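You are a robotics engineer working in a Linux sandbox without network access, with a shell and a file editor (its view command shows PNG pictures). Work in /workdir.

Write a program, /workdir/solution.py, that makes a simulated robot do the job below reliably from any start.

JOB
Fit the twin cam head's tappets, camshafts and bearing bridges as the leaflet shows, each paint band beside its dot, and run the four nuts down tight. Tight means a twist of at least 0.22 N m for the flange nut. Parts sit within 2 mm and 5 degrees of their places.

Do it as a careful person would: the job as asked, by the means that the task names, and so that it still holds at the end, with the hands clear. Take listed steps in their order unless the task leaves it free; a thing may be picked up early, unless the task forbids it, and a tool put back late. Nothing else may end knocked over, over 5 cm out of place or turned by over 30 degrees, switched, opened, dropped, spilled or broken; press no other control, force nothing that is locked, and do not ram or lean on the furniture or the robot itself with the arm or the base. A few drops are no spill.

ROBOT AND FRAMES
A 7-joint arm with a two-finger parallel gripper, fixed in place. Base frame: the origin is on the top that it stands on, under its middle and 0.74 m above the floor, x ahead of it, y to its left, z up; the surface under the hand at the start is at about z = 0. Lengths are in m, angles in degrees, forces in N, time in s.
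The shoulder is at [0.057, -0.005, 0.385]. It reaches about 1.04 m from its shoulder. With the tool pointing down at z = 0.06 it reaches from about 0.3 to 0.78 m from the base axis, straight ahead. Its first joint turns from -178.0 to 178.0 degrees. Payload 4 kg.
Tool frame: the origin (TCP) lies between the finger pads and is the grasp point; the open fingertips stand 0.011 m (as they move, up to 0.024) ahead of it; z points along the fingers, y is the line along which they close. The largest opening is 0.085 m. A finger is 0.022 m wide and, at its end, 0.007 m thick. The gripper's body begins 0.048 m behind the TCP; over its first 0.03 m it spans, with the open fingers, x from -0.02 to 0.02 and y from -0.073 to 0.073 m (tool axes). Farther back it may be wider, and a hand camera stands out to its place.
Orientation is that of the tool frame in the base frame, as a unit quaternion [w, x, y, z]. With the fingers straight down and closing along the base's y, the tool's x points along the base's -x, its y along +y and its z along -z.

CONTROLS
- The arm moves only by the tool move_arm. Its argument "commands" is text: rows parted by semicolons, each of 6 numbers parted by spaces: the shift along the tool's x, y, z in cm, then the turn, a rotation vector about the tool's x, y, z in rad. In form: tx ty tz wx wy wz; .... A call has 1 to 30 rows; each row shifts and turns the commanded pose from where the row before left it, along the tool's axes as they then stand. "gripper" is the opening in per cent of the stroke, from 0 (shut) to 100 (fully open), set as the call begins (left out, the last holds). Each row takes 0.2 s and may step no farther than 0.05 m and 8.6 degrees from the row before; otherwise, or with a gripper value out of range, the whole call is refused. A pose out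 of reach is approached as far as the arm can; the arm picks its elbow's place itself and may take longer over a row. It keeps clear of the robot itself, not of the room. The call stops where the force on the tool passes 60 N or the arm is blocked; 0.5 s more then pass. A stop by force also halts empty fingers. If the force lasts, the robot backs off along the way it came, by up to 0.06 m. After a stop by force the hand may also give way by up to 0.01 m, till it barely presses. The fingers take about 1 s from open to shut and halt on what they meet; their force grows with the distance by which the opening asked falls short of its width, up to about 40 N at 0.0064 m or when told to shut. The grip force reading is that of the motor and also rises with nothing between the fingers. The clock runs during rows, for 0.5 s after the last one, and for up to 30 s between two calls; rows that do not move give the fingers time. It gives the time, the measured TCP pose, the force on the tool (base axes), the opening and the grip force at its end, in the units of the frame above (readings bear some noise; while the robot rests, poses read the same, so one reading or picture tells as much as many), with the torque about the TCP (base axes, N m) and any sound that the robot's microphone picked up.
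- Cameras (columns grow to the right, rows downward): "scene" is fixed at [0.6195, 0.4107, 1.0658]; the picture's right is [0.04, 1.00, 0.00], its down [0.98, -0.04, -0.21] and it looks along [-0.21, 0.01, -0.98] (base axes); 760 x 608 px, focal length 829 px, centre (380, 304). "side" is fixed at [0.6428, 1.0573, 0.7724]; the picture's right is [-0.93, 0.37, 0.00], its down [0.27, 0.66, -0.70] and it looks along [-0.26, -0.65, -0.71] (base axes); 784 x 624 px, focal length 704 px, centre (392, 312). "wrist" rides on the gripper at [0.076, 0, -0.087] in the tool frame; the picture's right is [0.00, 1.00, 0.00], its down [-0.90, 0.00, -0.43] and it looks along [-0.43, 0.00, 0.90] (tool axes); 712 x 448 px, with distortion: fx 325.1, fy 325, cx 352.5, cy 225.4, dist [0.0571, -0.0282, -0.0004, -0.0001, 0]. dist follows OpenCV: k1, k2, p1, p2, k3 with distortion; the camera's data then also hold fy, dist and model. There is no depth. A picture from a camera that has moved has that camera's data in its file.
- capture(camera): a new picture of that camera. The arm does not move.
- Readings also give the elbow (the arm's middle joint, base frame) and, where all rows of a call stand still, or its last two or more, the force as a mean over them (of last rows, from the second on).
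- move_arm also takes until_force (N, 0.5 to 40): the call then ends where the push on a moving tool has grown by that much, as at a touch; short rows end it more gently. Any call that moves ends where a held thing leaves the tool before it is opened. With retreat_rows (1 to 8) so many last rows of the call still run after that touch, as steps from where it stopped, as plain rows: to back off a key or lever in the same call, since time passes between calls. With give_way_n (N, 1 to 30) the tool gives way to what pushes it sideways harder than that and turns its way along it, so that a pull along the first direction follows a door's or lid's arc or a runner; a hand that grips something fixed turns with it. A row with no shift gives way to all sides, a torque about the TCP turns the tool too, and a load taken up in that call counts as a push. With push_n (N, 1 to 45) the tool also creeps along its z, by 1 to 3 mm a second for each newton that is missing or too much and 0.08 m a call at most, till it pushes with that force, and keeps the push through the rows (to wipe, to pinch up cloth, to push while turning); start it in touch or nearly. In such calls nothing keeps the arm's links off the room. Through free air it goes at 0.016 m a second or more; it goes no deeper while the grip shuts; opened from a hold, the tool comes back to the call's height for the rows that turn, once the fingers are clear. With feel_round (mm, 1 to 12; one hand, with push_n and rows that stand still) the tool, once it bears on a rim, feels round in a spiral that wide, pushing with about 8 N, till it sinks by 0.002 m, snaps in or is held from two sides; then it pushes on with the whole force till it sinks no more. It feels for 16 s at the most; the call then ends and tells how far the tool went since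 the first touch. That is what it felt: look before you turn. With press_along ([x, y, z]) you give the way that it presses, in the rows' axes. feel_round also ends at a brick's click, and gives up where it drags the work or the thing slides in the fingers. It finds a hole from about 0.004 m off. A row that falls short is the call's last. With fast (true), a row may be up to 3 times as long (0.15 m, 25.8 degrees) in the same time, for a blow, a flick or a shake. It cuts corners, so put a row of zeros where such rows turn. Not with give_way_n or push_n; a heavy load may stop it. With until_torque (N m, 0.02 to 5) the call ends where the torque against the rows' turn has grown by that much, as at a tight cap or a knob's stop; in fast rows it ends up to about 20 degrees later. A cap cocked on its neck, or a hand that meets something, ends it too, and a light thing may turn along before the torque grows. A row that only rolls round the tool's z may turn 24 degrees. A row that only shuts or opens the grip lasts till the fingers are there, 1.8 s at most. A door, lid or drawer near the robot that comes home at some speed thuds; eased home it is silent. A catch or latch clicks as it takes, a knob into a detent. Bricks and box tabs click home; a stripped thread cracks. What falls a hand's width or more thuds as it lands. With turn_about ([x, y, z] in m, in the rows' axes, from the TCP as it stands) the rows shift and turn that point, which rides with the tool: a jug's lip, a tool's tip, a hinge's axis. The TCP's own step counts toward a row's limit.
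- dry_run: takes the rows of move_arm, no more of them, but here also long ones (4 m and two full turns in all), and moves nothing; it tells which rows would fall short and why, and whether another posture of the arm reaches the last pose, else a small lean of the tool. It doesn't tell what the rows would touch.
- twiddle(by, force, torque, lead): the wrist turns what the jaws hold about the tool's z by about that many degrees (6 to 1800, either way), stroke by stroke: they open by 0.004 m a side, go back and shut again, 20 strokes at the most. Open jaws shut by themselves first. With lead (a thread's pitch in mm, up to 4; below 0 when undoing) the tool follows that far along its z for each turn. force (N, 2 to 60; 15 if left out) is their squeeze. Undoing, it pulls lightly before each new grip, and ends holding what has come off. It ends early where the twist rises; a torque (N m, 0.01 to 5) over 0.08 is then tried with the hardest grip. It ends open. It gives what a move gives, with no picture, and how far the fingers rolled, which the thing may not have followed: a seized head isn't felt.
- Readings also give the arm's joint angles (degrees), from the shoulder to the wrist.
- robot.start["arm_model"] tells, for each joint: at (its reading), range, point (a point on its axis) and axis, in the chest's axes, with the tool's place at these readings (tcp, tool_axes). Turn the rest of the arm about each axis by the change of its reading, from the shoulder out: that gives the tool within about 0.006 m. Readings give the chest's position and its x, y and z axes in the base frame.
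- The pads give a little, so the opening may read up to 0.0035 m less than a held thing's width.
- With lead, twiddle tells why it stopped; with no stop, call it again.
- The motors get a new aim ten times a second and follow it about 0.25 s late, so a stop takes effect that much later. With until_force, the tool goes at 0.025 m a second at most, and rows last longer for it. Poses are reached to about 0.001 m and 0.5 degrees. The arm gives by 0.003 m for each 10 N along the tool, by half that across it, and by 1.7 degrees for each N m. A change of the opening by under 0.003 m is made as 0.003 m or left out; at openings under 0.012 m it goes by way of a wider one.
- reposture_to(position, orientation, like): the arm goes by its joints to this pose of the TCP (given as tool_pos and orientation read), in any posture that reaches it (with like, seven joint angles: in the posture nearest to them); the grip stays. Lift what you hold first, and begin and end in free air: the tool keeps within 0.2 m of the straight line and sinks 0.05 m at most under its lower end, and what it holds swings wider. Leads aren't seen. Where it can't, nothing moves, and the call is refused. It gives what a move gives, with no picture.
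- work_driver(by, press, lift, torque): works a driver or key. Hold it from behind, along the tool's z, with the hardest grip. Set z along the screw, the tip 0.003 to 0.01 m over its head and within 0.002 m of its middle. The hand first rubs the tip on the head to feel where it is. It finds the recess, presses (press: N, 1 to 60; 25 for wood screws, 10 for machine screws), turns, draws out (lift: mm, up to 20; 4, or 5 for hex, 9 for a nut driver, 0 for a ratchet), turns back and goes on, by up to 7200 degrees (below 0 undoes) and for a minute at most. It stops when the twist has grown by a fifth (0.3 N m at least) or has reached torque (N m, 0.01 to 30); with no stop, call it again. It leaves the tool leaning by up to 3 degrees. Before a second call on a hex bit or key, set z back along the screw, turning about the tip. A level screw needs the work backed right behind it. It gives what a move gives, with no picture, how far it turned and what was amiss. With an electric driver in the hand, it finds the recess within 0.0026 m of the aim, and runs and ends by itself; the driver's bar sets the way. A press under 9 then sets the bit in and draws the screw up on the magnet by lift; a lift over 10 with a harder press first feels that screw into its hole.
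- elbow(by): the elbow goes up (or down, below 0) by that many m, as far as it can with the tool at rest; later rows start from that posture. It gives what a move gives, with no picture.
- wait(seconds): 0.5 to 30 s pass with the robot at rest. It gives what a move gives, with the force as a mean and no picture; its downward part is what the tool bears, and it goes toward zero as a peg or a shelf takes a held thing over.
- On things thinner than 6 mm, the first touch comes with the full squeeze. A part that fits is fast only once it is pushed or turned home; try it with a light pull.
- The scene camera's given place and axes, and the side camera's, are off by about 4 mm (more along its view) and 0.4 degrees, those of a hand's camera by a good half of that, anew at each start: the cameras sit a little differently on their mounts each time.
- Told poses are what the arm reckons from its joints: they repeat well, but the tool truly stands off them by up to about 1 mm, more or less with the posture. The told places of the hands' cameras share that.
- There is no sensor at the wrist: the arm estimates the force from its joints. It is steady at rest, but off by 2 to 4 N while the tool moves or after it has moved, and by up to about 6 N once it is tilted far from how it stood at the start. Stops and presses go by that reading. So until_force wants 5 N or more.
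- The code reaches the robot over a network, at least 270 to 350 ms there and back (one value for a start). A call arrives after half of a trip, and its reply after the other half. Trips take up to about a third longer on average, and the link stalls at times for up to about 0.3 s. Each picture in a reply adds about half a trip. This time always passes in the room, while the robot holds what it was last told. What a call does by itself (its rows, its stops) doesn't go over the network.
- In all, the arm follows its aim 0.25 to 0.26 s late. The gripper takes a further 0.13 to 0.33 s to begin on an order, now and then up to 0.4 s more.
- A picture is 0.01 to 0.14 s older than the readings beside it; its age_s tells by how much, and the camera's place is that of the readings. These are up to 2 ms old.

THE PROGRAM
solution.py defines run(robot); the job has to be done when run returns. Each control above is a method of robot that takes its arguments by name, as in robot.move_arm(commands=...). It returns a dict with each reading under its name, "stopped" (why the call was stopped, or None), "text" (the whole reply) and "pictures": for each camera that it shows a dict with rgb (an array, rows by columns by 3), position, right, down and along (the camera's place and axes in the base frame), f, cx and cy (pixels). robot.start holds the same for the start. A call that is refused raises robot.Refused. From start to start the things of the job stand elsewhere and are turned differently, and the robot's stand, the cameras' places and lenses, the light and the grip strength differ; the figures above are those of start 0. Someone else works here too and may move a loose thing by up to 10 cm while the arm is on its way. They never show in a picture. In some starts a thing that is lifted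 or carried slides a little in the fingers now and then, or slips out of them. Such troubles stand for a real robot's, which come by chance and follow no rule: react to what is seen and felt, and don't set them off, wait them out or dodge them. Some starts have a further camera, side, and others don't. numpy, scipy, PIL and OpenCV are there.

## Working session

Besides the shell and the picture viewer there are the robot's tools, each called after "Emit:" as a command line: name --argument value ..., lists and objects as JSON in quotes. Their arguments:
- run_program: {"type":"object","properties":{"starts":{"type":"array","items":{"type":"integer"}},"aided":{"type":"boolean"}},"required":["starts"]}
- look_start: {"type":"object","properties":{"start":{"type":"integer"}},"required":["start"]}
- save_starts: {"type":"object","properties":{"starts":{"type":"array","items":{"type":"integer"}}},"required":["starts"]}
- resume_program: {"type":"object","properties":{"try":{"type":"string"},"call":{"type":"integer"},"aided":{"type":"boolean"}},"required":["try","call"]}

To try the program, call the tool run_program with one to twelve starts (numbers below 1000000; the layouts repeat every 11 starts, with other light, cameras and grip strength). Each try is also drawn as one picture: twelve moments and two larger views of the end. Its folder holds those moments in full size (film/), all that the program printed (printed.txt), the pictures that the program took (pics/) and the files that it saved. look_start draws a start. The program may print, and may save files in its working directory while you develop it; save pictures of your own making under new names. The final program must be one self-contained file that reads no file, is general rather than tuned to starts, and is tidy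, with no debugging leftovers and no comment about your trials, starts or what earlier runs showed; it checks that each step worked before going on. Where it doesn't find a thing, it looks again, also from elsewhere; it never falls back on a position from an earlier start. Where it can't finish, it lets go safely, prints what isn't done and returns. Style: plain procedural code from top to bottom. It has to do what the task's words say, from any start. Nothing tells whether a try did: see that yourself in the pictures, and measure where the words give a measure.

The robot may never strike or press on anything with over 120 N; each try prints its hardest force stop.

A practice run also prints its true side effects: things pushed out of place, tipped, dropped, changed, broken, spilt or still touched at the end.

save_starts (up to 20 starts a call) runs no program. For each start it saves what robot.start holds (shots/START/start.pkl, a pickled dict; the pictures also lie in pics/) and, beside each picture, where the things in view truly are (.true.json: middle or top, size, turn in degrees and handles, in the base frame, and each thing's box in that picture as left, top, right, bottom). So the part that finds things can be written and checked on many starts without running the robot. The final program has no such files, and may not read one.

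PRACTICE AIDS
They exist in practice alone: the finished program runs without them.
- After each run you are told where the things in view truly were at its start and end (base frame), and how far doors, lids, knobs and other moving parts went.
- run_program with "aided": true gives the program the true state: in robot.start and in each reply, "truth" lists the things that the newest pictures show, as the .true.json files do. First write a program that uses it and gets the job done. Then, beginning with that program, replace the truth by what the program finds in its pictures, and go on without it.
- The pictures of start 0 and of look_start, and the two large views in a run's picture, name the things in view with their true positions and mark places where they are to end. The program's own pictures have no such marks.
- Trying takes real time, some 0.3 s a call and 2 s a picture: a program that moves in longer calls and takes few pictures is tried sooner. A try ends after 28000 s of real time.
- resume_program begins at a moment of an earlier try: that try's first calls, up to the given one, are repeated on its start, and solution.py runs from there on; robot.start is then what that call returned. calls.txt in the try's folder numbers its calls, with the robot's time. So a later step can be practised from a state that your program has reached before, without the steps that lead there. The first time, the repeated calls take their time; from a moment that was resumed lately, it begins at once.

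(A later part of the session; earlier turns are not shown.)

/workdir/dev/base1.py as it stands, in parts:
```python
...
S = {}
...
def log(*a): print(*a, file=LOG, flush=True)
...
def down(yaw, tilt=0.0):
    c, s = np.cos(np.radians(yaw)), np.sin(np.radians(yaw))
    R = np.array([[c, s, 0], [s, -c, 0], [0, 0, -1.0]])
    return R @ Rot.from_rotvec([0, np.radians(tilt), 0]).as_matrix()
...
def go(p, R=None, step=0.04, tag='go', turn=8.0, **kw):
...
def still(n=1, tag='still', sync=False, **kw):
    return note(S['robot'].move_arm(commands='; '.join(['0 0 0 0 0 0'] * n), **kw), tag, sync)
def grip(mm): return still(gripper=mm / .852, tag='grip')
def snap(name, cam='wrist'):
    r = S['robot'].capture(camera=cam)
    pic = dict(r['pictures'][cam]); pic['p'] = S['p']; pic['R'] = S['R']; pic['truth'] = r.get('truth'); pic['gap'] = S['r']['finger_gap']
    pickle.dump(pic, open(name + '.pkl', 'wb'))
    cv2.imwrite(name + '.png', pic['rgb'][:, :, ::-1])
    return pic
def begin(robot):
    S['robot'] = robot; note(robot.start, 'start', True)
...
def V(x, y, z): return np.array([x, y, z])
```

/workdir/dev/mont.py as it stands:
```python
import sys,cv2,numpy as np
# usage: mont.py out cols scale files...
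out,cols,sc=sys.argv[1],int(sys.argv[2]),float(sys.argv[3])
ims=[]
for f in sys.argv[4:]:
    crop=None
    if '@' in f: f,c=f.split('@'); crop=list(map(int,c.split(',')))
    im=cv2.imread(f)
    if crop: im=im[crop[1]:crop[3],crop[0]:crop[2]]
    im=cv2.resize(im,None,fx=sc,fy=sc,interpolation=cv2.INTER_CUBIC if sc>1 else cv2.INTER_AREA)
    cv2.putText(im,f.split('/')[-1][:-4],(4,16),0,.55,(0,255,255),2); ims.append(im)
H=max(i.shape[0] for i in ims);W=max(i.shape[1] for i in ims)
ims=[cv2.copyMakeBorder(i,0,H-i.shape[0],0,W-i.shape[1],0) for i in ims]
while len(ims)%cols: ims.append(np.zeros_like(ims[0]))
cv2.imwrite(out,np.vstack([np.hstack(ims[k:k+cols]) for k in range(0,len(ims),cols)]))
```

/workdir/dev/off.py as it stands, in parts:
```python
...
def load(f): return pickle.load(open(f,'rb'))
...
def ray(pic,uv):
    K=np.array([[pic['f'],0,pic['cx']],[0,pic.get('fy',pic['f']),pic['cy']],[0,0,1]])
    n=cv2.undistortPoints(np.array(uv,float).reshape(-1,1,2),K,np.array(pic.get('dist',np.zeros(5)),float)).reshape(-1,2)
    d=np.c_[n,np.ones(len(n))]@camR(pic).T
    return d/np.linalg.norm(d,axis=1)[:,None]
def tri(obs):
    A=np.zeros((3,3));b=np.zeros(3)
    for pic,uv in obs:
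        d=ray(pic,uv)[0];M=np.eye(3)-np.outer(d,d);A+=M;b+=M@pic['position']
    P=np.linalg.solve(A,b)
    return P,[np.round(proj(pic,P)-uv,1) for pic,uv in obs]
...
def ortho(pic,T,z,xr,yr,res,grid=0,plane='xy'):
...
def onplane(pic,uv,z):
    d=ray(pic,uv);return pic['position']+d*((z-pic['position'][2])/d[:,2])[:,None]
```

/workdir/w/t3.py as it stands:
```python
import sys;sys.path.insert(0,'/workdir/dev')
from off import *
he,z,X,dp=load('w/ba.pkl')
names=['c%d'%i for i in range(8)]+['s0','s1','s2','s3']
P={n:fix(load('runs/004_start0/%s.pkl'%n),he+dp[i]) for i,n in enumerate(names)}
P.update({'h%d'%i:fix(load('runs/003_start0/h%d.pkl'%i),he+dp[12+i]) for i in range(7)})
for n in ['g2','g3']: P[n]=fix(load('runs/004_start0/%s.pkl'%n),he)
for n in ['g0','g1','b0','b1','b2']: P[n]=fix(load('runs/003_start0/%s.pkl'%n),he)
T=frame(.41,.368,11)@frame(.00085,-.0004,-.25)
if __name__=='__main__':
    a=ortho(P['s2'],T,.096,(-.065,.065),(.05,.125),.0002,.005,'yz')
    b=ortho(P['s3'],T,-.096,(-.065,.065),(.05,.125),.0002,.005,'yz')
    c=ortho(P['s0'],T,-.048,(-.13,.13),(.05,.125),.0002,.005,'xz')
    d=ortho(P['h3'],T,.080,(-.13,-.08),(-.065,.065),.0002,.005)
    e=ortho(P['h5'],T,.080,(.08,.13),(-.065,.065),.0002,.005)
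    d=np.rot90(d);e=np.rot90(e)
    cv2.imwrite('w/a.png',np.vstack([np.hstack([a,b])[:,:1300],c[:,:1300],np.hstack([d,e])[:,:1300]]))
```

```bash
cd /workdir; R=runs/007_start0; cat $R/log.txt | tr -s ' ' ; ls $R/film; python3 dev/mont.py w/a.png 4 1.1 $R/w{0,1,2,3}.png@196,100,516,400
```

```text
start 67.7 p[521.1 340.2 139.1] e[0. 0. 0.] a[0. 0. 0.] F[2.2, 2.1, -0.9] T[-0.23, 0.26, 0.15] gap 13.3 gf 40 stopped in row 6: the force on the tool changed by as much as was asked; the commanded pose now lies on the row's line, as far along as the tool got
tw 132.8 p[521. 339.2 136.3] e[0. 0. 0.] a[0. 0. 0.] F[0.3, 0.6, -1.2] T[0.07, -0.02, 0.04] gap 20.0 gf 0 fingers rolled: 980.0 ; strokes: 6
tw 205.8 p[521.2 337.9 133.3] e[0. 0. 0.] a[0. 0. 0.] F[1.7, 2.1, -0.9] T[-0.16, 0.15, 0.08] gap 20.0 gf 0 fingers rolled: 900.0 ; strokes: 6
tw 262.3 p[520.8 336.3 133.5] e[0. 0. 0.] a[0. 0. 0.] F[1.6, 1.0, -1.3] T[-0.14, 0.17, 0.08] gap 20.4 gf 0 fingers rolled: 296.0 ; strokes: 6 ; stopped: the twist at the wrist rose to the torque asked for
tw 315.2 p[521. 336. 138.9] e[0. 0. 0.] a[0. 0. 0.] F[0.4, 0.8, 0.4] T[-0.04, 0.01, 0.03] gap 0.0 gf 32 fingers rolled: 461.0 ; strokes: 4 ; stopped: the grip shut on nothing
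00_0s.png
01_6s.png
02_19s.png
03_25s.png
04_30s.png
05_44s.png
06_53s.png
07_63s.png
08_133s.png
09_206s.png
10_315s.png
11_316s.png
```

View /workdir/w/a.png

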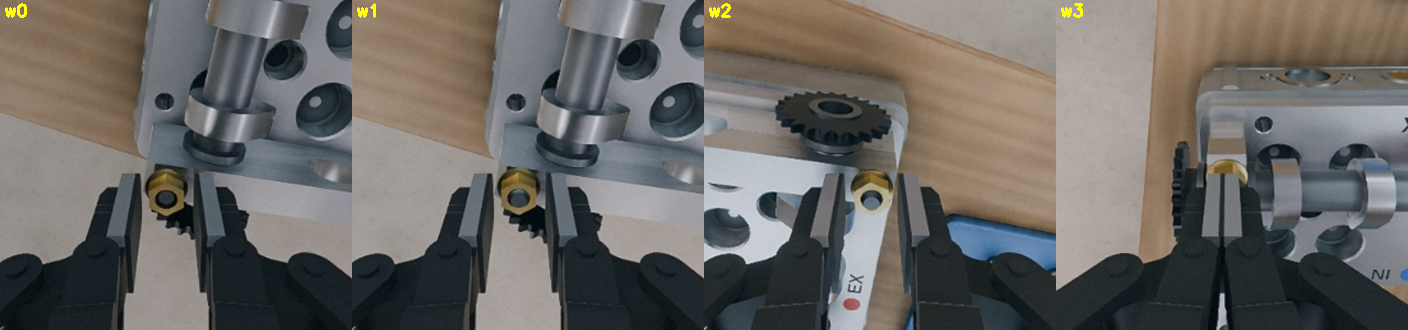

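```bash
cd /workdir; tail -9 runs/007_start0/calls.txt; cat > dev/e6.py <<'EOF'
def turn(deg, dz=0.0, step=8, **kw):
    return go(S['cp'] + [0, 0, -dz], S['cR'] @ Rot.from_rotvec([0, 0, np.radians(deg)]).as_matrix(), turn=step, tag='t%d' % deg, **kw)
def run(robot):
    begin(robot)
    log(robot.start['text'])
    turn(-200, step=20); 
    grip(0); snap('a0')
    for i in range(8):
        turn(20, .00007, 10)
    snap('a1')
    grip(21); turn(-180, step=20); grip(0)
    for i in range(22):
        turn(8, .00003); 
        if i % 4 == 3: snap('b%d' % i)
        if abs(S['r']['torque'][2]) > .7: break
    grip(21); snap('c')
EOF
cat dev/base1.py dev/e6.py > solution.py
```

```text
42 67.7 s move_arm
43 132.8 s twiddle
44 133.2 s capture
45 205.8 s twiddle
46 206.2 s capture
47 262.3 s twiddle
48 262.7 s capture
49 315.2 s twiddle
50 315.5 s capture
```

Emit:
resume_program --try "runs/007_start0" --call 46 --aided true

```text
start 0: the program ran to its end; ended at 256 s after 44 calls; force stops 0; side effects: none; picture: runs/008_start0/film.png
truly, at the start (base frame, m): twin cam head middle [0.41, 0.368, 0.058], turned 11.0 degrees; inlet tappet middle [0.333, 0.043, 0.017], turned 96.0 degrees; inlet tappet middle [0.327, 0.092, 0.017], turned 96.0 degrees; inlet tappet middle [0.322, 0.142, 0.017], turned 96.0 degrees; inlet tappet middle [0.316, 0.192, 0.017], turned 96.0 degrees; inlet camshaft middle [0.302, 0.682, 0.032], turned 89.0 degrees; exhaust tappet middle [0.387, 0.049, 0.017], turned 96.0 degrees; exhaust tappet middle [0.382, 0.098, 0.017], turned 96.0 degrees; exhaust tappet middle [0.376, 0.148, 0.017], turned 96.0 degrees; exhaust tappet middle [0.371, 0.198, 0.017], turned 96.0 degrees; exhaust camshaft middle [0.358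, 0.681, 0.032], turned 89.0 degrees; bearing bridge middle [0.397, 0.635, 0.014], turned -1.0 degrees; bearing bridge middle [0.431, 0.634, 0.014], turned -1.0 degrees; flange nut middle [0.442, 0.055, 0.015], turned 96.0 degrees; flange nut middle [0.437, 0.104, 0.015], turned 96.0 degrees; flange nut middle [0.431, 0.154, 0.015], turned 96.0 degrees
truly, at the end (base frame, m): twin cam head middle [0.41, 0.367, 0.058], turned 10.0 degrees; inlet tappet middle [0.333, 0.042, 0.017], turned 96.0 degrees; inlet tappet middle [0.327, 0.092, 0.017], turned 96.0 degrees; inlet tappet middle [0.322, 0.142, 0.017], turned 96.0 degrees; inlet tappet middle [0.316, 0.192, 0.017], turned 96.0 degrees; inlet camshaft middle [0.302, 0.682, 0.032], turned 89.0 degrees; exhaust tappet middle [0.387, 0.048, 0.017], turned 96.0 degrees; exhaust tappet middle [0.382, 0.098, 0.017], turned 96.0 degrees; exhaust tappet middle [0.376, 0.148, 0.017], turned 96.0 degrees; exhaust tappet middle [0.371, 0.198, 0.017], turned 96.0 degrees; exhaust camshaft middle [0.423, 0.341, 0.086], turned 10.0 degrees; bearing bridge middle [0.397, 0.635, 0.014], turned -1.0 degrees; bearing bridge middle [0.511, 0.385, 0.095], turned 10.0 degrees; flange nut middle [0.442, 0.054, 0.015], turned 96.0 degrees; flange nut middle [0.52, 0.338, 0.108], turned -67.0 degrees; flange nut middle [0.431, 0.154, 0.015], turned 96.0 degrees
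```

```bash
cd /workdir; R=runs/008_start0; cat $R/log.txt | tr -s ' ' | sed 's/ F\[[^]]*\]//' | grep -v -E "^(chest|elbow|clock|tool_pos|orient|wrist_f|torque|finger|gripper)"|cut -c1-200 ; python3 dev/mont.py w/a.png 8 1.7 $(ls -tr $R/[abc]*.png | sed 's/$/@296,235,400,335/')
```

```text
start 206.2 p[520.9 337.8 133.2] e[0. 0. 0.] a[0. 0. 0.] T[-0.18, 0.14, 0.08] gap 20.0 gf 0 taken
taken
t-200 209.1 p[520. 339. 133.1] e[-0.9 1.2 -0.1] a[ 0. -1.1 134.1] T[-0.04, -0.13, 0.12] gap 20.0 gf 0 out of reach, approached as far as the arm can: row 2 (row 2: joint 7 at its end (1 is at the shou
grip 210.6 p[519.9 337.5 133.3] e[-1. -0.3 0.1] a[ -0.1 -0.8 134. ] T[-0.04, 0.12, 0.2] gap 14.8 gf 39 
t20 212.2 p[519.9 337.5 133.3] e[-1. -0.3 0.2] a[ 0. -1. 154.] T[-0.05, 0.12, 0.2] gap 14.8 gf 40 out of reach, approached as far as the arm can: row 1 (row 1: joint 7 at its end (1 is at the shoulder
t20 213.2 p[519.9 337.5 133.3] e[-1. -0.3 0.2] a[ 0.1 -1.3 174. ] T[-0.03, 0.12, 0.21] gap 14.8 gf 40 out of reach, approached as far as the arm can: row 1 (row 1: joint 7 at its end (1 is at the shou
t20 214.3 p[519.9 337.5 133.3] e[-1. -0.3 0.3] a[ -0.2 1.3 -166. ] T[-0.05, 0.12, 0.21] gap 14.8 gf 39 out of reach, approached as far as the arm can: row 1 (row 1: joint 7 at its end (1 is at the sho
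t20 215.3 p[519.9 337.5 133.3] e[-1. -0.3 0.4] a[ -0.3 1.2 -146. ] T[-0.03, 0.13, 0.2] gap 14.8 gf 40 out of reach, approached as far as the arm can: row 1 (row 1: joint 7 at its end (1 is at the shou
t20 216.4 p[519.9 337.5 133.3] e[-1. -0.3 0.4] a[ -0.2 1.2 -126. ] T[-0.04, 0.12, 0.21] gap 14.8 gf 40 out of reach, approached as far as the arm can: row 1 (row 1: joint 7 at its end (1 is at the sho
t20 217.4 p[519.9 337.5 133.3] e[-1. -0.3 0.5] a[ -0.3 1.1 -106. ] T[-0.03, 0.12, 0.21] gap 14.8 gf 40 out of reach, approached as far as the arm can: row 1 (row 1: joint 7 at its end (1 is at the sho
t20 218.5 p[519.9 337.5 133.3] e[-1. -0.3 0.6] a[ -0.3 1. -86. ] T[-0.03, 0.12, 0.21] gap 14.8 gf 40 out of reach, approached as far as the arm can: row 1 (row 1: joint 7 at its end (1 is at the shoul
t20 219.6 p[519.9 337.5 133.3] e[-1. -0.3 0.7] a[ -0.3 0.9 -66. ] T[-0.02, 0.13, 0.2] gap 14.8 gf 40 out of reach, approached as far as the arm can: row 1 (row 1: joint 7 at its end (1 is at the shoul
grip 221.6 p[519.8 338.8 133.2] e[-1.1 1. 0.6] a[ -0.1 0.3 -66. ] T[-0.04, -0.09, 0.18] gap 20.8 gf 0 
t-180 225.7 p[520. 338.9 133. ] e[-0.9 1.1 0.4] a[ -0.3 0.7 -65.8] T[-0.19, 0.1, -0.07] gap 20.8 gf 0 
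grip 227.3 p[520.1 337.7 133.4] e[-0.8 -0.1 0.8] a[ -0.4 0.6 -66. ] T[-0.07, 0.17, -0.08] gap 14.8 gf 40 
t8 228.4 p[520.1 337.7 133.4] e[-0.8 -0.1 0.8] a[ -0.2 0.7 -65.7] T[-0.1, 0.35, 0.01] gap 14.8 gf 40 
t8 229.4 p[520.1 337.8 133.3] e[-0.8 0. 0.7] a[ -0.1 0.6 -65.8] T[-0.06, 0.14, 0.14] gap 14.8 gf 40 
t8 230.5 p[520.1 337.9 133.3] e[-0.8 0.1 0.7] a[ -0.1 0.6 -65.8] T[0.09, 0.05, 0.07] gap 14.8 gf 40 
t8 231.6 p[520.1 338. 133.3] e[-0.8 0.2 0.8] a[ -0.1 0.5 -66. ] T[-0.1, 0.46, 0.01] gap 14.8 gf 39 
t8 233.2 p[520.2 338.1 133.2] e[-0.7 0.3 0.7] a[ -0.3 0.4 -66.1] T[-0.1, 0.27, 0.07] gap 14.8 gf 41 
t8 234.2 p[520.2 338.1 133.2] e[-0.7 0.3 0.7] a[ -0.1 0.5 -66. ] T[-0.18, -0.06, 0.06] gap 14.8 gf 40 
t8 235.3 p[520.3 338.1 133.2] e[-0.6 0.3 0.8] a[ -0.1 0.5 -65.8] T[-0.17, 0.11, 0.02] gap 14.8 gf 39 
t8 236.4 p[520.4 338.4 133.3] e[-0.5 0.6 0.9] a[ -0.1 0.3 -65.9] T[-0.24, 0.13, -0.02] gap 14.8 gf 40 
t8 238.0 p[520.4 338.3 133.3] e[-0.5 0.5 0.9] a[ 0. 0.3 -65.7] T[-0.23, 0.03, -0.02] gap 14.8 gf 40 
t8 239.0 p[520.6 338.4 133.3] e[-0.3 0.6 1. ] a[ -0.1 0.3 -65.9] T[0.02, 0.16, 0.04] gap 14.8 gf 40 
t8 240.1 p[520.7 338.4 133.3] e[-0.2 0.6 1. ] a[ 0. 0.3 -66.1] T[-0.25, -0.05, 0.09] gap 14.8 gf 40 
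t8 241.2 p[520.7 338.3 133.3] e[-0.2 0.5 1. ] a[ 0.3 0.4 -65.9] T[-0.25, 0.25, 0.07] gap 14.8 gf 40 
t8 242.8 p[520.8 338.4 133.2] e[-0.1 0.6 0.9] a[ -0.1 0.3 -65.8] T[-0.19, 0.02, 0.08] gap 14.8 gf 40 
t8 243.8 p[520.9 338.3 133.2] e[0. 0.5 1. ] a[ 0.2 0.4 -65.9] T[-0.06, -0.13, 0.13] gap 14.8 gf 40 
t8 244.9 p[521. 338.3 133. ] e[0.1 0.5 0.8] a[ -0.1 0.3 -66. ] T[-0.11, -0.03, 0.11] gap 14.8 gf 40 
t8 246.0 p[521.1 338.2 133. ] e[0.2 0.4 0.8] a[ 0. 0.3 -65.9] T[-0.22, 0.05, 0.14] gap 14.8 gf 40 
t8 247.7 p[521.2 338.1 133. ] e[0.3 0.3 0.9] a[ -0. 0.4 -65.9] T[-0.18, -0.05, 0.03] gap 14.8 gf 39 
t8 249.0 p[521.3 338.1 133. ] e[0.4 0.3 0.9] a[ -0.3 0.5 -66. ] T[-0.24, -0.18, 0.02] gap 14.8 gf 40 
t8 250.0 p[521.3 337.9 133. ] e[0.4 0.1 0.9] a[ 0. 0.5 -66. ] T[-0.13, -0.02, 0.05] gap 14.8 gf 40 
t8 251.1 p[521.3 337.9 132.9] e[0.4 0.1 0.9] a[ -0.2 0.2 -66. ] T[-0.17, -0.08, 0.0] gap 14.8 gf 40 
t8 252.7 p[521.4 337.8 132.9] e[0.5 0. 0.9] a[ -0.2 0.3 -65.7] T[-0.14, 0.01, 0.02] gap 14.8 gf 39 
t8 253.8 p[521.3 337.6 132.9] e[ 0.4 -0.2 0.9] a[ -0.3 0.6 -66. ] T[-0.24, -0.01, 0.06] gap 14.8 gf 40 
grip 255.2 p[520.1 338.9 133.8] e[-0.8 1.1 1.8] a[ -0.3 0.6 -66. ] T[-0.12, 0.16, -0.01] gap 20.8 gf 0 
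```

View /workdir/w/a.png

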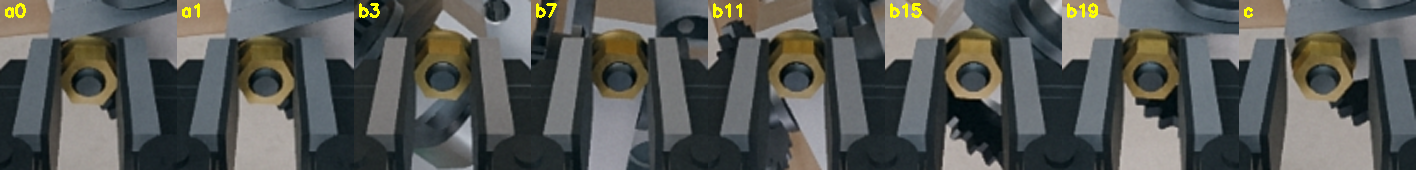

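```bash
cd /workdir; tail -2 runs/008_start0/calls.txt; cat > dev/e6.py <<'EOF'
def turn(deg, dz=0.0, step=8, **kw):
    return go(S['cp'] + [0, 0, -dz], S['cR'] @ Rot.from_rotvec([0, 0, np.radians(deg)]).as_matrix(), turn=step, tag='t%d' % deg, **kw)
def run(robot):
    begin(robot)
    turn(-150, .0008, step=20); turn(-120, step=20); 
    grip(0); snap('a0')
    for i in range(50):
        turn(5 if i > 8 else 8, .00002); 
        if i % 4 == 3: snap('b%d' % i)
        if abs(S['r']['torque'][2]) > 1.0 or S['r']['finger_gap'] > .0147: break
    snap('b'); grip(21); snap('c')
EOF
cat dev/base1.py dev/e6.py > solution.py
```

```text
89 255.2 s move_arm
90 255.6 s capture
```

Emit:
resume_program --try "runs/008_start0" --call 89 --aided true

```text
start 0: the program ran to its end; ended at 294 s after 35 calls; force stops 0; side effects: none; picture: runs/009_start0/film.png
truly, at the start (base frame, m): twin cam head middle [0.41, 0.368, 0.058], turned 11.0 degrees; inlet tappet middle [0.333, 0.043, 0.017], turned 96.0 degrees; inlet tappet middle [0.327, 0.092, 0.017], turned 96.0 degrees; inlet tappet middle [0.322, 0.142, 0.017], turned 96.0 degrees; inlet tappet middle [0.316, 0.192, 0.017], turned 96.0 degrees; inlet camshaft middle [0.302, 0.682, 0.032], turned 89.0 degrees; exhaust tappet middle [0.387, 0.049, 0.017], turned 96.0 degrees; exhaust tappet middle [0.382, 0.098, 0.017], turned 96.0 degrees; exhaust tappet middle [0.376, 0.148, 0.017], turned 96.0 degrees; exhaust tappet middle [0.371, 0.198, 0.017], turned 96.0 degrees; exhaust camshaft middle [0.358, 0.681, 0.032], turned 89.0 degrees; bearing bridge middle [0.397, 0.635, 0.014], turned -1.0 degrees; bearing bridge middle [0.431, 0.634, 0.014], turned -1.0 degrees; flange nut middle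 [0.442, 0.055, 0.015], turned 96.0 degrees; flange nut middle [0.437, 0.104, 0.015], turned 96.0 degrees; flange nut middle [0.431, 0.154, 0.015], turned 96.0 degrees
truly, at the end (base frame, m): twin cam head middle [0.41, 0.367, 0.058], turned 10.0 degrees; inlet tappet middle [0.333, 0.042, 0.017], turned 96.0 degrees; inlet tappet middle [0.327, 0.092, 0.017], turned 96.0 degrees; inlet tappet middle [0.322, 0.142, 0.017], turned 96.0 degrees; inlet tappet middle [0.316, 0.192, 0.017], turned 96.0 degrees; inlet camshaft middle [0.302, 0.682, 0.032], turned 89.0 degrees; exhaust tappet middle [0.387, 0.048, 0.017], turned 96.0 degrees; exhaust tappet middle [0.382, 0.098, 0.017], turned 96.0 degrees; exhaust tappet middle [0.376, 0.148, 0.017], turned 96.0 degrees; exhaust tappet middle [0.371, 0.198, 0.017], turned 96.0 degrees; exhaust camshaft middle [0.423, 0.341, 0.086], turned 10.0 degrees; bearing bridge middle [0.397, 0.635, 0.014], turned -1.0 degrees; bearing bridge middle [0.511, 0.384, 0.095], turned 10.0 degrees; flange nut middle [0.442, 0.054, 0.015], turned 96.0 degrees; flange nut middle [0.52, 0.338, 0.108], turned 175.0 degrees; flange nut middle [0.431, 0.154, 0.015], turned 96.0 degrees
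```

```bash
cd /workdir; R=runs/009_start0; cat $R/log.txt | tr -s ' ' | sed 's/ e\[[^]]*\]//' |cut -c1-130 ; python3 dev/mont.py w/a.png 8 1.7 $(ls -tr $R/[abc]*.png | sed 's/$/@296,235,400,335/')
```

```text
start 255.2 p[520. 338.9 133.9] a[0. 0. 0.] F[1.3, 1.5, -1.3] T[-0.12, 0.16, -0.01] gap 20.8 gf 0 
t-150 258.8 p[520.3 338.7 131.9] a[0.1 0.2 0.1] F[0.4, 1.1, -1.7] T[-0.09, 0.01, 0.0] gap 20.8 gf 0 
t-120 261.8 p[519.5 338.6 132.4] a[-0.1 0. 0.1] F[1.1, 0.3, -1.1] T[-0.01, 0.16, 0.06] gap 20.8 gf 0 
grip 263.4 p[520.7 338.3 132.8] a[ 0.1 -0.2 0.4] F[3.0, 1.7, -2.4] T[-0.25, -0.1, 0.08] gap 12.7 gf 40 
t8 265.1 p[520.8 338.3 132.8] a[-0.1 -0.3 0.4] F[3.4, -2.2, -2.0] T[0.05, 0.11, 0.01] gap 12.7 gf 40 
t8 266.1 p[520.9 338.2 132.8] a[ 0.1 -0.3 0.5] F[4.5, 0.6, -0.6] T[-0.35, 0.27, 0.02] gap 12.7 gf 39 
t8 267.2 p[521.1 338.2 132.8] a[-0.1 -0. 0.2] F[2.5, -2.6, -1.5] T[0.11, -0.08, 0.02] gap 12.7 gf 40 
t8 268.2 p[521.1 338.1 132.7] a[ 0.1 -0.2 0.3] F[3.3, -0.9, -0.8] T[-0.03, 0.0, 0.0] gap 12.7 gf 40 
t8 270.0 p[521.2 338. 132.7] a[ 0.3 -0.3 0.1] F[4.5, -1.3, 0.3] T[-0.16, 0.15, 0.0] gap 12.7 gf 40 
t8 271.1 p[521.2 338.1 132.8] a[-0. -0.3 0.2] F[3.7, -0.9, -0.6] T[-0.01, 0.04, 0.06] gap 12.7 gf 40 
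t8 272.2 p[521.4 338. 132.7] a[-0.1 -0.2 -0. ] F[2.9, -2.4, -1.0] T[0.04, -0.15, 0.05] gap 12.7 gf 40 
t8 273.2 p[521.4 337.8 132.7] a[ 0. -0.1 0.2] F[3.3, 0.3, -0.3] T[-0.23, -0.05, 0.06] gap 12.7 gf 40 
t8 274.8 p[521.4 337.7 132.7] a[ 0. -0.3 0.2] F[4.5, -1.8, -1.9] T[0.04, 0.14, 0.08] gap 12.7 gf 40 
t5 275.9 p[521.4 337.7 132.7] a[-0.1 -0.3 0.2] F[6.0, -0.2, -1.3] T[-0.23, 0.02, 0.08] gap 12.7 gf 40 
t5 276.9 p[521.3 337.6 132.6] a[ 0.1 -0.1 0.4] F[2.6, -1.3, -0.5] T[-0.03, 0.0, -0.01] gap 12.7 gf 40 
t5 278.0 p[521.2 337.5 132.7] a[ 0. -0.5 0.1] F[5.8, -2.4, -0.8] T[0.11, 0.16, 0.03] gap 12.7 gf 40 
t5 279.7 p[521.2 337.5 132.6] a[ 0.1 -0.4 -0.1] F[4.7, -3.2, -0.2] T[-0.07, 0.07, 0.01] gap 12.7 gf 40 
t5 280.8 p[521.2 337.5 132.6] a[-0.1 -0.3 0.3] F[2.3, -0.9, -1.7] T[-0.1, 0.03, 0.04] gap 12.7 gf 40 
t5 281.9 p[521.2 337.4 132.6] a[-0. -0.4 0.4] F[4.9, -3.5, -1.7] T[-0.02, 0.07, 0.06] gap 12.7 gf 40 
t5 282.9 p[521.2 337.4 132.6] a[-0.2 -0.4 0.1] F[4.9, -1.2, -0.5] T[-0.22, 0.02, 0.09] gap 12.7 gf 40 
t5 284.5 p[521.1 337.3 132.6] a[-0.2 -0.2 0.4] F[2.6, -1.4, -0.7] T[-0.25, 0.02, 0.1] gap 12.7 gf 40 
t5 285.6 p[521.1 337.3 132.6] a[-0.2 -0.4 0.6] F[3.0, -3.4, 0.0] T[-0.06, 0.14, 0.14] gap 12.7 gf 40 
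t5 286.6 p[520.9 337.2 132.5] a[ 0.1 -0.2 0.6] F[2.4, -3.1, -1.1] T[-0.14, 0.0, 0.28] gap 13.3 gf 40 
t5 287.7 p[520.9 337.3 132.5] a[ 0.1 -0.2 0.5] F[2.2, -3.8, -1.4] T[-0.06, 0.0, 0.37] gap 13.7 gf 40 
t5 289.3 p[520.5 337.6 132.5] a[ 0.2 -0.3 0.8] F[2.8, -2.7, -1.4] T[-0.18, 0.06, 0.33] gap 14.0 gf 40 
t5 290.4 p[520. 338. 132.4] a[-0.1 -0. 0.7] F[1.6, -2.1, 0.5] T[-0.09, -0.09, 0.27] gap 14.4 gf 40 
t5 291.4 p[519.7 338.4 132.4] a[-0. -0.1 0.6] F[1.2, -1.7, -1.0] T[-0.19, 0.06, 0.25] gap 14.8 gf 40 
grip 293.4 p[519.8 338.9 132.5] a[ 0. 0. -0.] F[1.0, 0.8, -1.6] T[-0.13, -0.07, 0.05] gap 21.2 gf 0 
```

View /workdir/w/a.png

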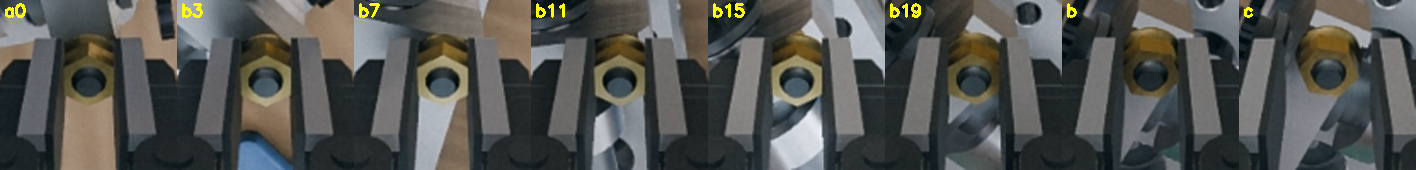

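```bash
cd /workdir; cat > w/t6.py <<'EOF'
import sys;sys.path.insert(0,'/workdir/dev')
from off import *
d=load('shots/0/start.pkl')['pictures']
a,b=onplane(d['side'],[(478,268),(640,452)],0);print(a,b,onplane(d['scene'],[(289,161),(598,148)],0))
u=(b-a)/np.linalg.norm(b-a);r=ray(d['side'],(587,100))[0];o=d['side']['position'];print('leaflet top',o+r*((a-o)@u)/(r@u))
d=load('shots/7/start.pkl')['pictures']
for z in (.08,.1,.12):
    print(z,onplane(d['scene'],[(1146-760,726-608),(1121-760,777-608),(1115-760,732-608)],z), onplane(load('shots/0/start.pkl')['pictures']['scene'],[(217,88)],z))
ims=[]
for s in (2,7,8,9,0,3):
    p=load(f'shots/{s}/start.pkl')['pictures']['scene']
    ims.append(ortho(p,np.eye(4),0.01,(-.3,.95),(-.45,.85),.0026,.2))
cv2.imwrite('w/a.png',np.vstack([np.hstack(ims[:3]),np.hstack(ims[3:])]))
EOF
python3 w/t6.py
cat > solution.py <<'EOF'
def run(robot):
    r = robot.move_arm(commands='0 0 0 0 0 0', gripper=0)
    r = robot.wait(seconds=1)
    open('g.txt', 'w').write('%s %s\n' % (r['gripper_force'], r['finger_gap']))
EOF
```

```text
[0.1902 0.313  0.    ] [0.1575 0.7073 0.    ] [[0.1884 0.3024 0.    ]
 [0.1852 0.7255 0.    ]]
leaflet top [0.0334 0.3    0.2616]
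0.08 [[-0.1257  0.2078  0.08  ]
 [ 0.0514  0.2238  0.08  ]
 [-0.085   0.1597  0.08  ]] [[0.1176 0.2193 0.08  ]]
0.1 [[-0.0928  0.2192  0.1   ]
 [ 0.079   0.2347  0.1   ]
 [-0.0534  0.1725  0.1   ]] [[0.1278 0.2232 0.1   ]]
0.12 [[-0.0599  0.2306  0.12  ]
 [ 0.1066  0.2457  0.12  ]
 [-0.0217  0.1854  0.12  ]] [[0.138  0.2271 0.12  ]]
```

View /workdir/w/a.png

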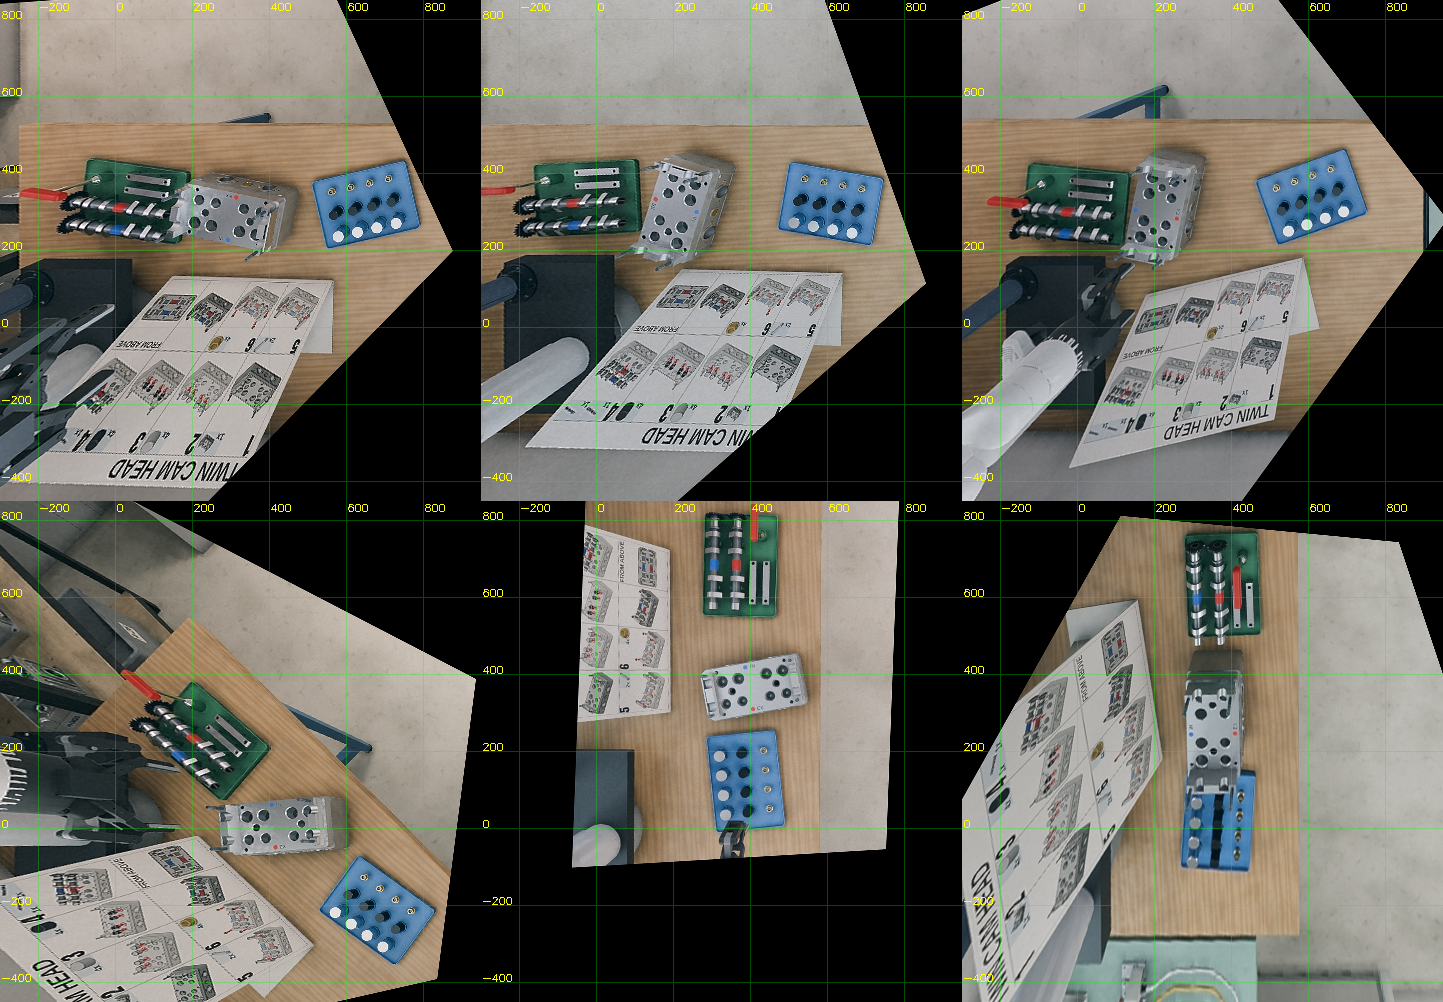

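```bash
cd /workdir; cat > dev/e7.py <<'EOF'
def run(robot):
    begin(robot)
    sc = robot.start['pictures']['scene']; o = sc['position']
    p = V(.5, .05, .17); v = p - o; yaw = np.degrees(np.arctan2(v[1], v[0]))
    log(yaw)
    go(p, down(yaw - 0), gripper=36); still(3); snap('a', 'scene')
    go(p, down(yaw - 90)); snap('b', 'scene')
    grip(0); log('shut', robot.wait(seconds=1)['gripper_force'])
    def dry(p, R):
        rv = Rot.from_matrix(S['cR'].T @ R).as_rotvec(); t = S['cR'].T @ (p - S['cp']) * 100
        r = robot.dry_run(commands=' '.join('%.4f' % v for v in np.r_[t, rv])); log(p, {k: v for k, v in r.items()})
    grip(30)
    go(V(.4, .2, .3), down(60))
    dry(V(.45, .2, .2), down(60)); dry(V(.9, .2, .2), down(60)); dry(V(.4, .2, .3), down(60 + 160))
    for y in (.30, .27, .25, .235, .22): dry(V(0, y, .048), down(0))
EOF
cat dev/base1.py dev/e7.py > solution.py
```

```text
(no output)
```

Emit:
run_program --starts '[11]'

```text
start 11: the program ran to its end; ended at 18 s after 17 calls; force stops 0; side effects: none; picture: runs/010_start11/film.png
truly, at the start (base frame, m): twin cam head middle [0.41, 0.368, 0.058], turned 11.0 degrees; inlet tappet middle [0.333, 0.043, 0.017], turned 96.0 degrees; inlet tappet middle [0.327, 0.092, 0.017], turned 96.0 degrees; inlet tappet middle [0.322, 0.142, 0.017], turned 96.0 degrees; inlet tappet middle [0.316, 0.192, 0.017], turned 96.0 degrees; inlet camshaft middle [0.302, 0.682, 0.032], turned 89.0 degrees; exhaust tappet middle [0.387, 0.049, 0.017], turned 96.0 degrees; exhaust tappet middle [0.382, 0.098, 0.017], turned 96.0 degrees; exhaust tappet middle [0.376, 0.148, 0.017], turned 96.0 degrees; exhaust tappet middle [0.371, 0.198, 0.017], turned 96.0 degrees; exhaust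 camshaft middle [0.358, 0.681, 0.032], turned 89.0 degrees; bearing bridge middle [0.397, 0.635, 0.014], turned -1.0 degrees; bearing bridge middle [0.431, 0.634, 0.014], turned -1.0 degrees; flange nut middle [0.442, 0.055, 0.015], turned 96.0 degrees; flange nut middle [0.437, 0.104, 0.015], turned 96.0 degrees; flange nut middle [0.431, 0.154, 0.015], turned 96.0 degrees
truly, at the end (base frame, m): twin cam head middle [0.41, 0.368, 0.058], turned 11.0 degrees; inlet tappet middle [0.333, 0.043, 0.017], turned 96.0 degrees; inlet tappet middle [0.327, 0.092, 0.017], turned 96.0 degrees; inlet tappet middle [0.322, 0.142, 0.017], turned 96.0 degrees; inlet tappet middle [0.316, 0.192, 0.017], turned 96.0 degrees; inlet camshaft middle [0.302, 0.682, 0.032], turned 89.0 degrees; exhaust tappet middle [0.387, 0.049, 0.017], turned 96.0 degrees; exhaust tappet middle [0.382, 0.098, 0.017], turned 96.0 degrees; exhaust tappet middle [0.376, 0.148, 0.017], turned 96.0 degrees; exhaust tappet middle [0.371, 0.198, 0.017], turned 96.0 degrees; exhaust camshaft middle [0.358, 0.681, 0.032], turned 89.0 degrees; bearing bridge middle [0.397, 0.635, 0.014], turned -1.0 degrees; bearing bridge middle [0.431, 0.634, 0.014], turned -1.0 degrees; flange nut middle [0.442, 0.055, 0.015], turned 96.0 degrees; flange nut middle [0.437, 0.104, 0.015], turned 96.0 degrees; flange nut middle [0.431, 0.154, 0.015], turned 96.0 degrees
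```

```bash
cd /workdir; R=runs/010_start11; tail -11 $R/log.txt | cut -c1-520; cat > w/t7.py <<'EOF'
import sys;sys.path.insert(0,'/workdir/w')
from t3 import *
ims=[]
for n,pl in (('a','yz'),('b','xz')):
    p=load('runs/010_start11/%s.pkl'%n);T=np.eye(4);T[:3,:3]=p['R']@np.diag([1,-1,-1]);T[:3,3]=p['p']
    ims.append(ortho(p,T,0,(-.12,.13),(-.035,.235),.0004,.02,pl))
cv2.imwrite('w/a.png',np.hstack(ims))
s=load('shots/0/start.pkl')['pictures']
print(tri([(P['g0'],(467,242)),(s['scene'],(634,304))]),tri([(P['g0'],(611,243)),(s['scene'],(706,304))]))
EOF
python3 w/t7.py
```

```text
shut 24.2
grip     12.7 p[500.4  50.4 170.8] e[0.4 0.4 0.8] a[-0.3  0.  -0.1] F[-0.4, -0.3, 0.5] T[-0.07, -0.05, 0.05] gap 30.0 gf 0 
go       14.8 p[400.2 200.9 300.5] e[0.2 0.9 0.5] a[ 0.   0.  -0.2] F[0.6, 0.3, 0.1] T[-0.03, 0.0, 0.14] gap 30.0 gf 0 
[0.45 0.2  0.2 ] {'stopped': None, 'text': 'every row is in reach', 'every row is in reach': '', 'pictures': {}}
[0.9 0.2 0.2] {'stopped': None, 'text': 'would fall short: row 1 (row 1: joint 4 at its end (1 is at the shoulder); short by 0.152 m and 0.0 degrees; no clear posture reaches the last pose from here)', 'would fall short': 'row 1 (row 1: joint 4 at its end (1 is at the shoulder); short by 0.152 m and 0.0 degrees; no clear posture reaches the last pose from here)', 'pictures': {}}
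[0.4 0.2 0.3] {'stopped': None, 'text': 'every row is in reach', 'every row is in reach': '', 'pictures': {}}
[0.    0.3   0.048] {'stopped': None, 'text': 'every row is in reach', 'every row is in reach': '', 'pictures': {}}
[0.    0.27  0.048] {'stopped': None, 'text': "would fall short: row 1 (row 1: the arm would meet the robot's body; short by 0.061 m and 8.0 degrees; no clear posture reaches the last pose from here; it does with the tool turned by [-11.0, -11.0, 0.0] degrees about the base axes)", 'would fall short': "row 1 (row 1: the arm would meet the robot's body; short by 0.061 m and 8.0 degrees; no clear posture reaches the last pose from here; it does with the tool turned by [-11.0, -11.0, 0.0] degrees about the base axes)"
[0.    0.25  0.048] {'stopped': None, 'text': "would fall short: row 1 (row 1: the arm would meet the robot's body; short by 0.149 m and 19.0 degrees; no clear posture reaches the last pose from here; it does with the tool turned by [-30.0, 0.0, 0.0] degrees about the base axes)", 'would fall short': "row 1 (row 1: the arm would meet the robot's body; short by 0.149 m and 19.0 degrees; no clear posture reaches the last pose from here; it does with the tool turned by [-30.0, 0.0, 0.0] degrees about the base axes)", 
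[0.    0.235 0.048] {'stopped': None, 'text': 'would fall short: row 1 (row 1: joint 4 at its end (1 is at the shoulder); short by 0.153 m and 19.0 degrees; no clear posture reaches the last pose from here)', 'would fall short': 'row 1 (row 1: joint 4 at its end (1 is at the shoulder); short by 0.153 m and 19.0 degrees; no clear posture reaches the last pose from here)', 'pictures': {}}
[0.    0.22  0.048] {'stopped': None, 'text': 'would fall short: row 1 (row 1: joint 4 at its end (1 is at the shoulder); short by 0.176 m and 22.0 degrees; no clear posture reaches the last pose from here)', 'would fall short': 'row 1 (row 1: joint 4 at its end (1 is at the shoulder); short by 0.176 m and 22.0 degrees; no clear posture reaches the last pose from here)', 'pictures': {}}
(array([0.4247, 0.7193, 0.0972]), [array([3.5, 0.2]), array([-1.8,  0.4])]) (array([0.4265, 0.8092, 0.0962]), [array([-2.7,  0.5]), array([ 1. , -0.7])])
```

View /workdir/w/a.png

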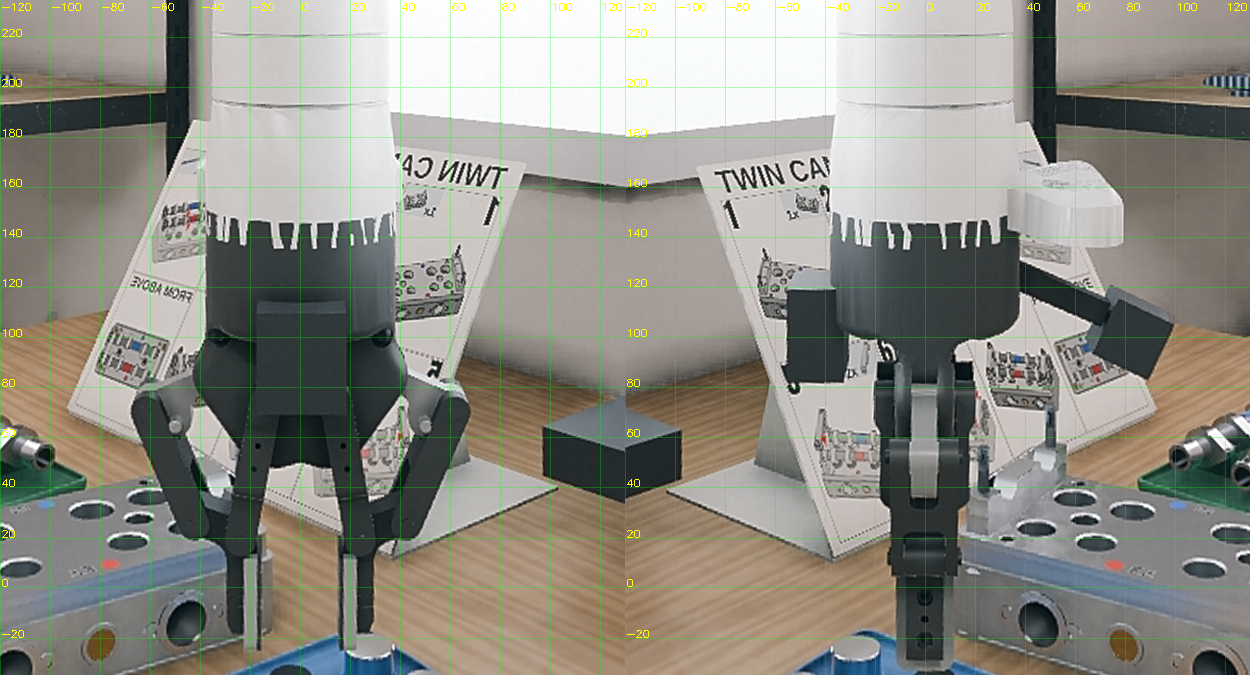

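```bash
cd /workdir; sed -n '108,125p' runs/009_start0/calls.txt | tr '\n' ';'; cat > dev/e8.py <<'EOF'
def turn(deg, dz=0.0, step=8, **kw):
    return go(S['cp'] + [0, 0, -dz], S['cR'] @ Rot.from_rotvec([0, 0, np.radians(deg)]).as_matrix(), turn=step, tag='t%.0f' % deg, **kw)
def nut():
    r = S['robot'].capture(camera='wrist'); T = r['truth']
    n = [t for t in T if t['name'] == 'flange nut' and t['centre'][2] > .1]; h = [t for t in T if t['name'] == 'twin cam head']
    ty = np.degrees(np.arctan2(S['R'][1, 0], S['R'][0, 0]))
    log('      nut', n[0]['yaw'] if n else None, 'head', h[0]['yaw'] if h else None, 'tool %.1f' % ty)
    return n[0]['yaw'], ty
def onflats(back=0):
    grip(20); n, ty = nut(); d = (ty - (n + 30 + 60) + 30) % 60 - 30
    d = (ty - n + 30) % 60 - 30 if False else d
    turn(d - back); grip(0); nut()
def run(robot):
    begin(robot)
    nut()
    for i in range(12):
        turn(2); nut()
    onflats(); turn(14); nut()
    onflats(); turn(20, step=20); nut()
    onflats(); turn(20, step=20); nut()
    onflats()
    for i in range(8):
        turn(-2); nut()
EOF
cat dev/base1.py dev/e8.py > solution.py; grep -n "284.5 s" runs/009_start0/calls.txt
```

```text
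108 278.4 s capture;109 279.7 s move_arm;110 280.8 s move_arm;111 281.9 s move_arm;112 282.9 s move_arm;113 283.3 s capture;114 284.5 s move_arm;115 285.6 s move_arm;116 286.6 s move_arm;117 287.7 s move_arm;118 288.0 s capture;119 289.3 s move_arm;120 290.4 s move_arm;121 291.4 s move_arm;122 291.8 s capture;123 293.4 s move_arm;124 293.8 s capture;114:114 284.5 s move_arm
```

Emit:
resume_program --try "runs/009_start0" --call 112 --aided true

```text
start 0: the program ran to its end; ended at 343 s after 67 calls; force stops 0; side effects: cam nut is still touched; picture: runs/011_start0/film.png
truly, at the start (base frame, m): twin cam head middle [0.41, 0.368, 0.058], turned 11.0 degrees; inlet tappet middle [0.333, 0.043, 0.017], turned 96.0 degrees; inlet tappet middle [0.327, 0.092, 0.017], turned 96.0 degrees; inlet tappet middle [0.322, 0.142, 0.017], turned 96.0 degrees; inlet tappet middle [0.316, 0.192, 0.017], turned 96.0 degrees; inlet camshaft middle [0.302, 0.682, 0.032], turned 89.0 degrees; exhaust tappet middle [0.387, 0.049, 0.017], turned 96.0 degrees; exhaust tappet middle [0.382, 0.098, 0.017], turned 96.0 degrees; exhaust tappet middle [0.376, 0.148, 0.017], turned 96.0 degrees; exhaust tappet middle [0.371, 0.198, 0.017], turned 96.0 degrees; exhaust camshaft middle [0.358, 0.681, 0.032], turned 89.0 degrees; bearing bridge middle [0.397, 0.635, 0.014], turned -1.0 degrees; bearing bridge middle [0.431, 0.634, 0.014], turned -1.0 degrees; flange nut middle [0.442, 0.055, 0.015], turned 96.0 degrees; flange nut middle [0.437, 0.104, 0.015], turned 96.0 degrees; flange nut middle [0.431, 0.154, 0.015], turned 96.0 degrees
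truly, at the end (base frame, m): twin cam head middle [0.41, 0.367, 0.058], turned 10.0 degrees; inlet tappet middle [0.333, 0.042, 0.017], turned 96.0 degrees; inlet tappet middle [0.327, 0.092, 0.017], turned 96.0 degrees; inlet tappet middle [0.322, 0.142, 0.017], turned 96.0 degrees; inlet tappet middle [0.316, 0.192, 0.017], turned 96.0 degrees; inlet camshaft middle [0.302, 0.682, 0.032], turned 89.0 degrees; exhaust tappet middle [0.387, 0.048, 0.017], turned 96.0 degrees; exhaust tappet middle [0.382, 0.098, 0.017], turned 96.0 degrees; exhaust tappet middle [0.376, 0.148, 0.017], turned 96.0 degrees; exhaust tappet middle [0.371, 0.198, 0.017], turned 96.0 degrees; exhaust camshaft middle [0.423, 0.341, 0.086], turned 10.0 degrees; bearing bridge middle [0.397, 0.635, 0.014], turned -1.0 degrees; bearing bridge middle [0.511, 0.385, 0.095], turned 10.0 degrees; flange nut middle [0.442, 0.054, 0.015], turned 96.0 degrees; flange nut middle [0.52, 0.338, 0.108], turned -172.0 degrees; flange nut middle [0.431, 0.154, 0.015], turned 96.0 degrees
```

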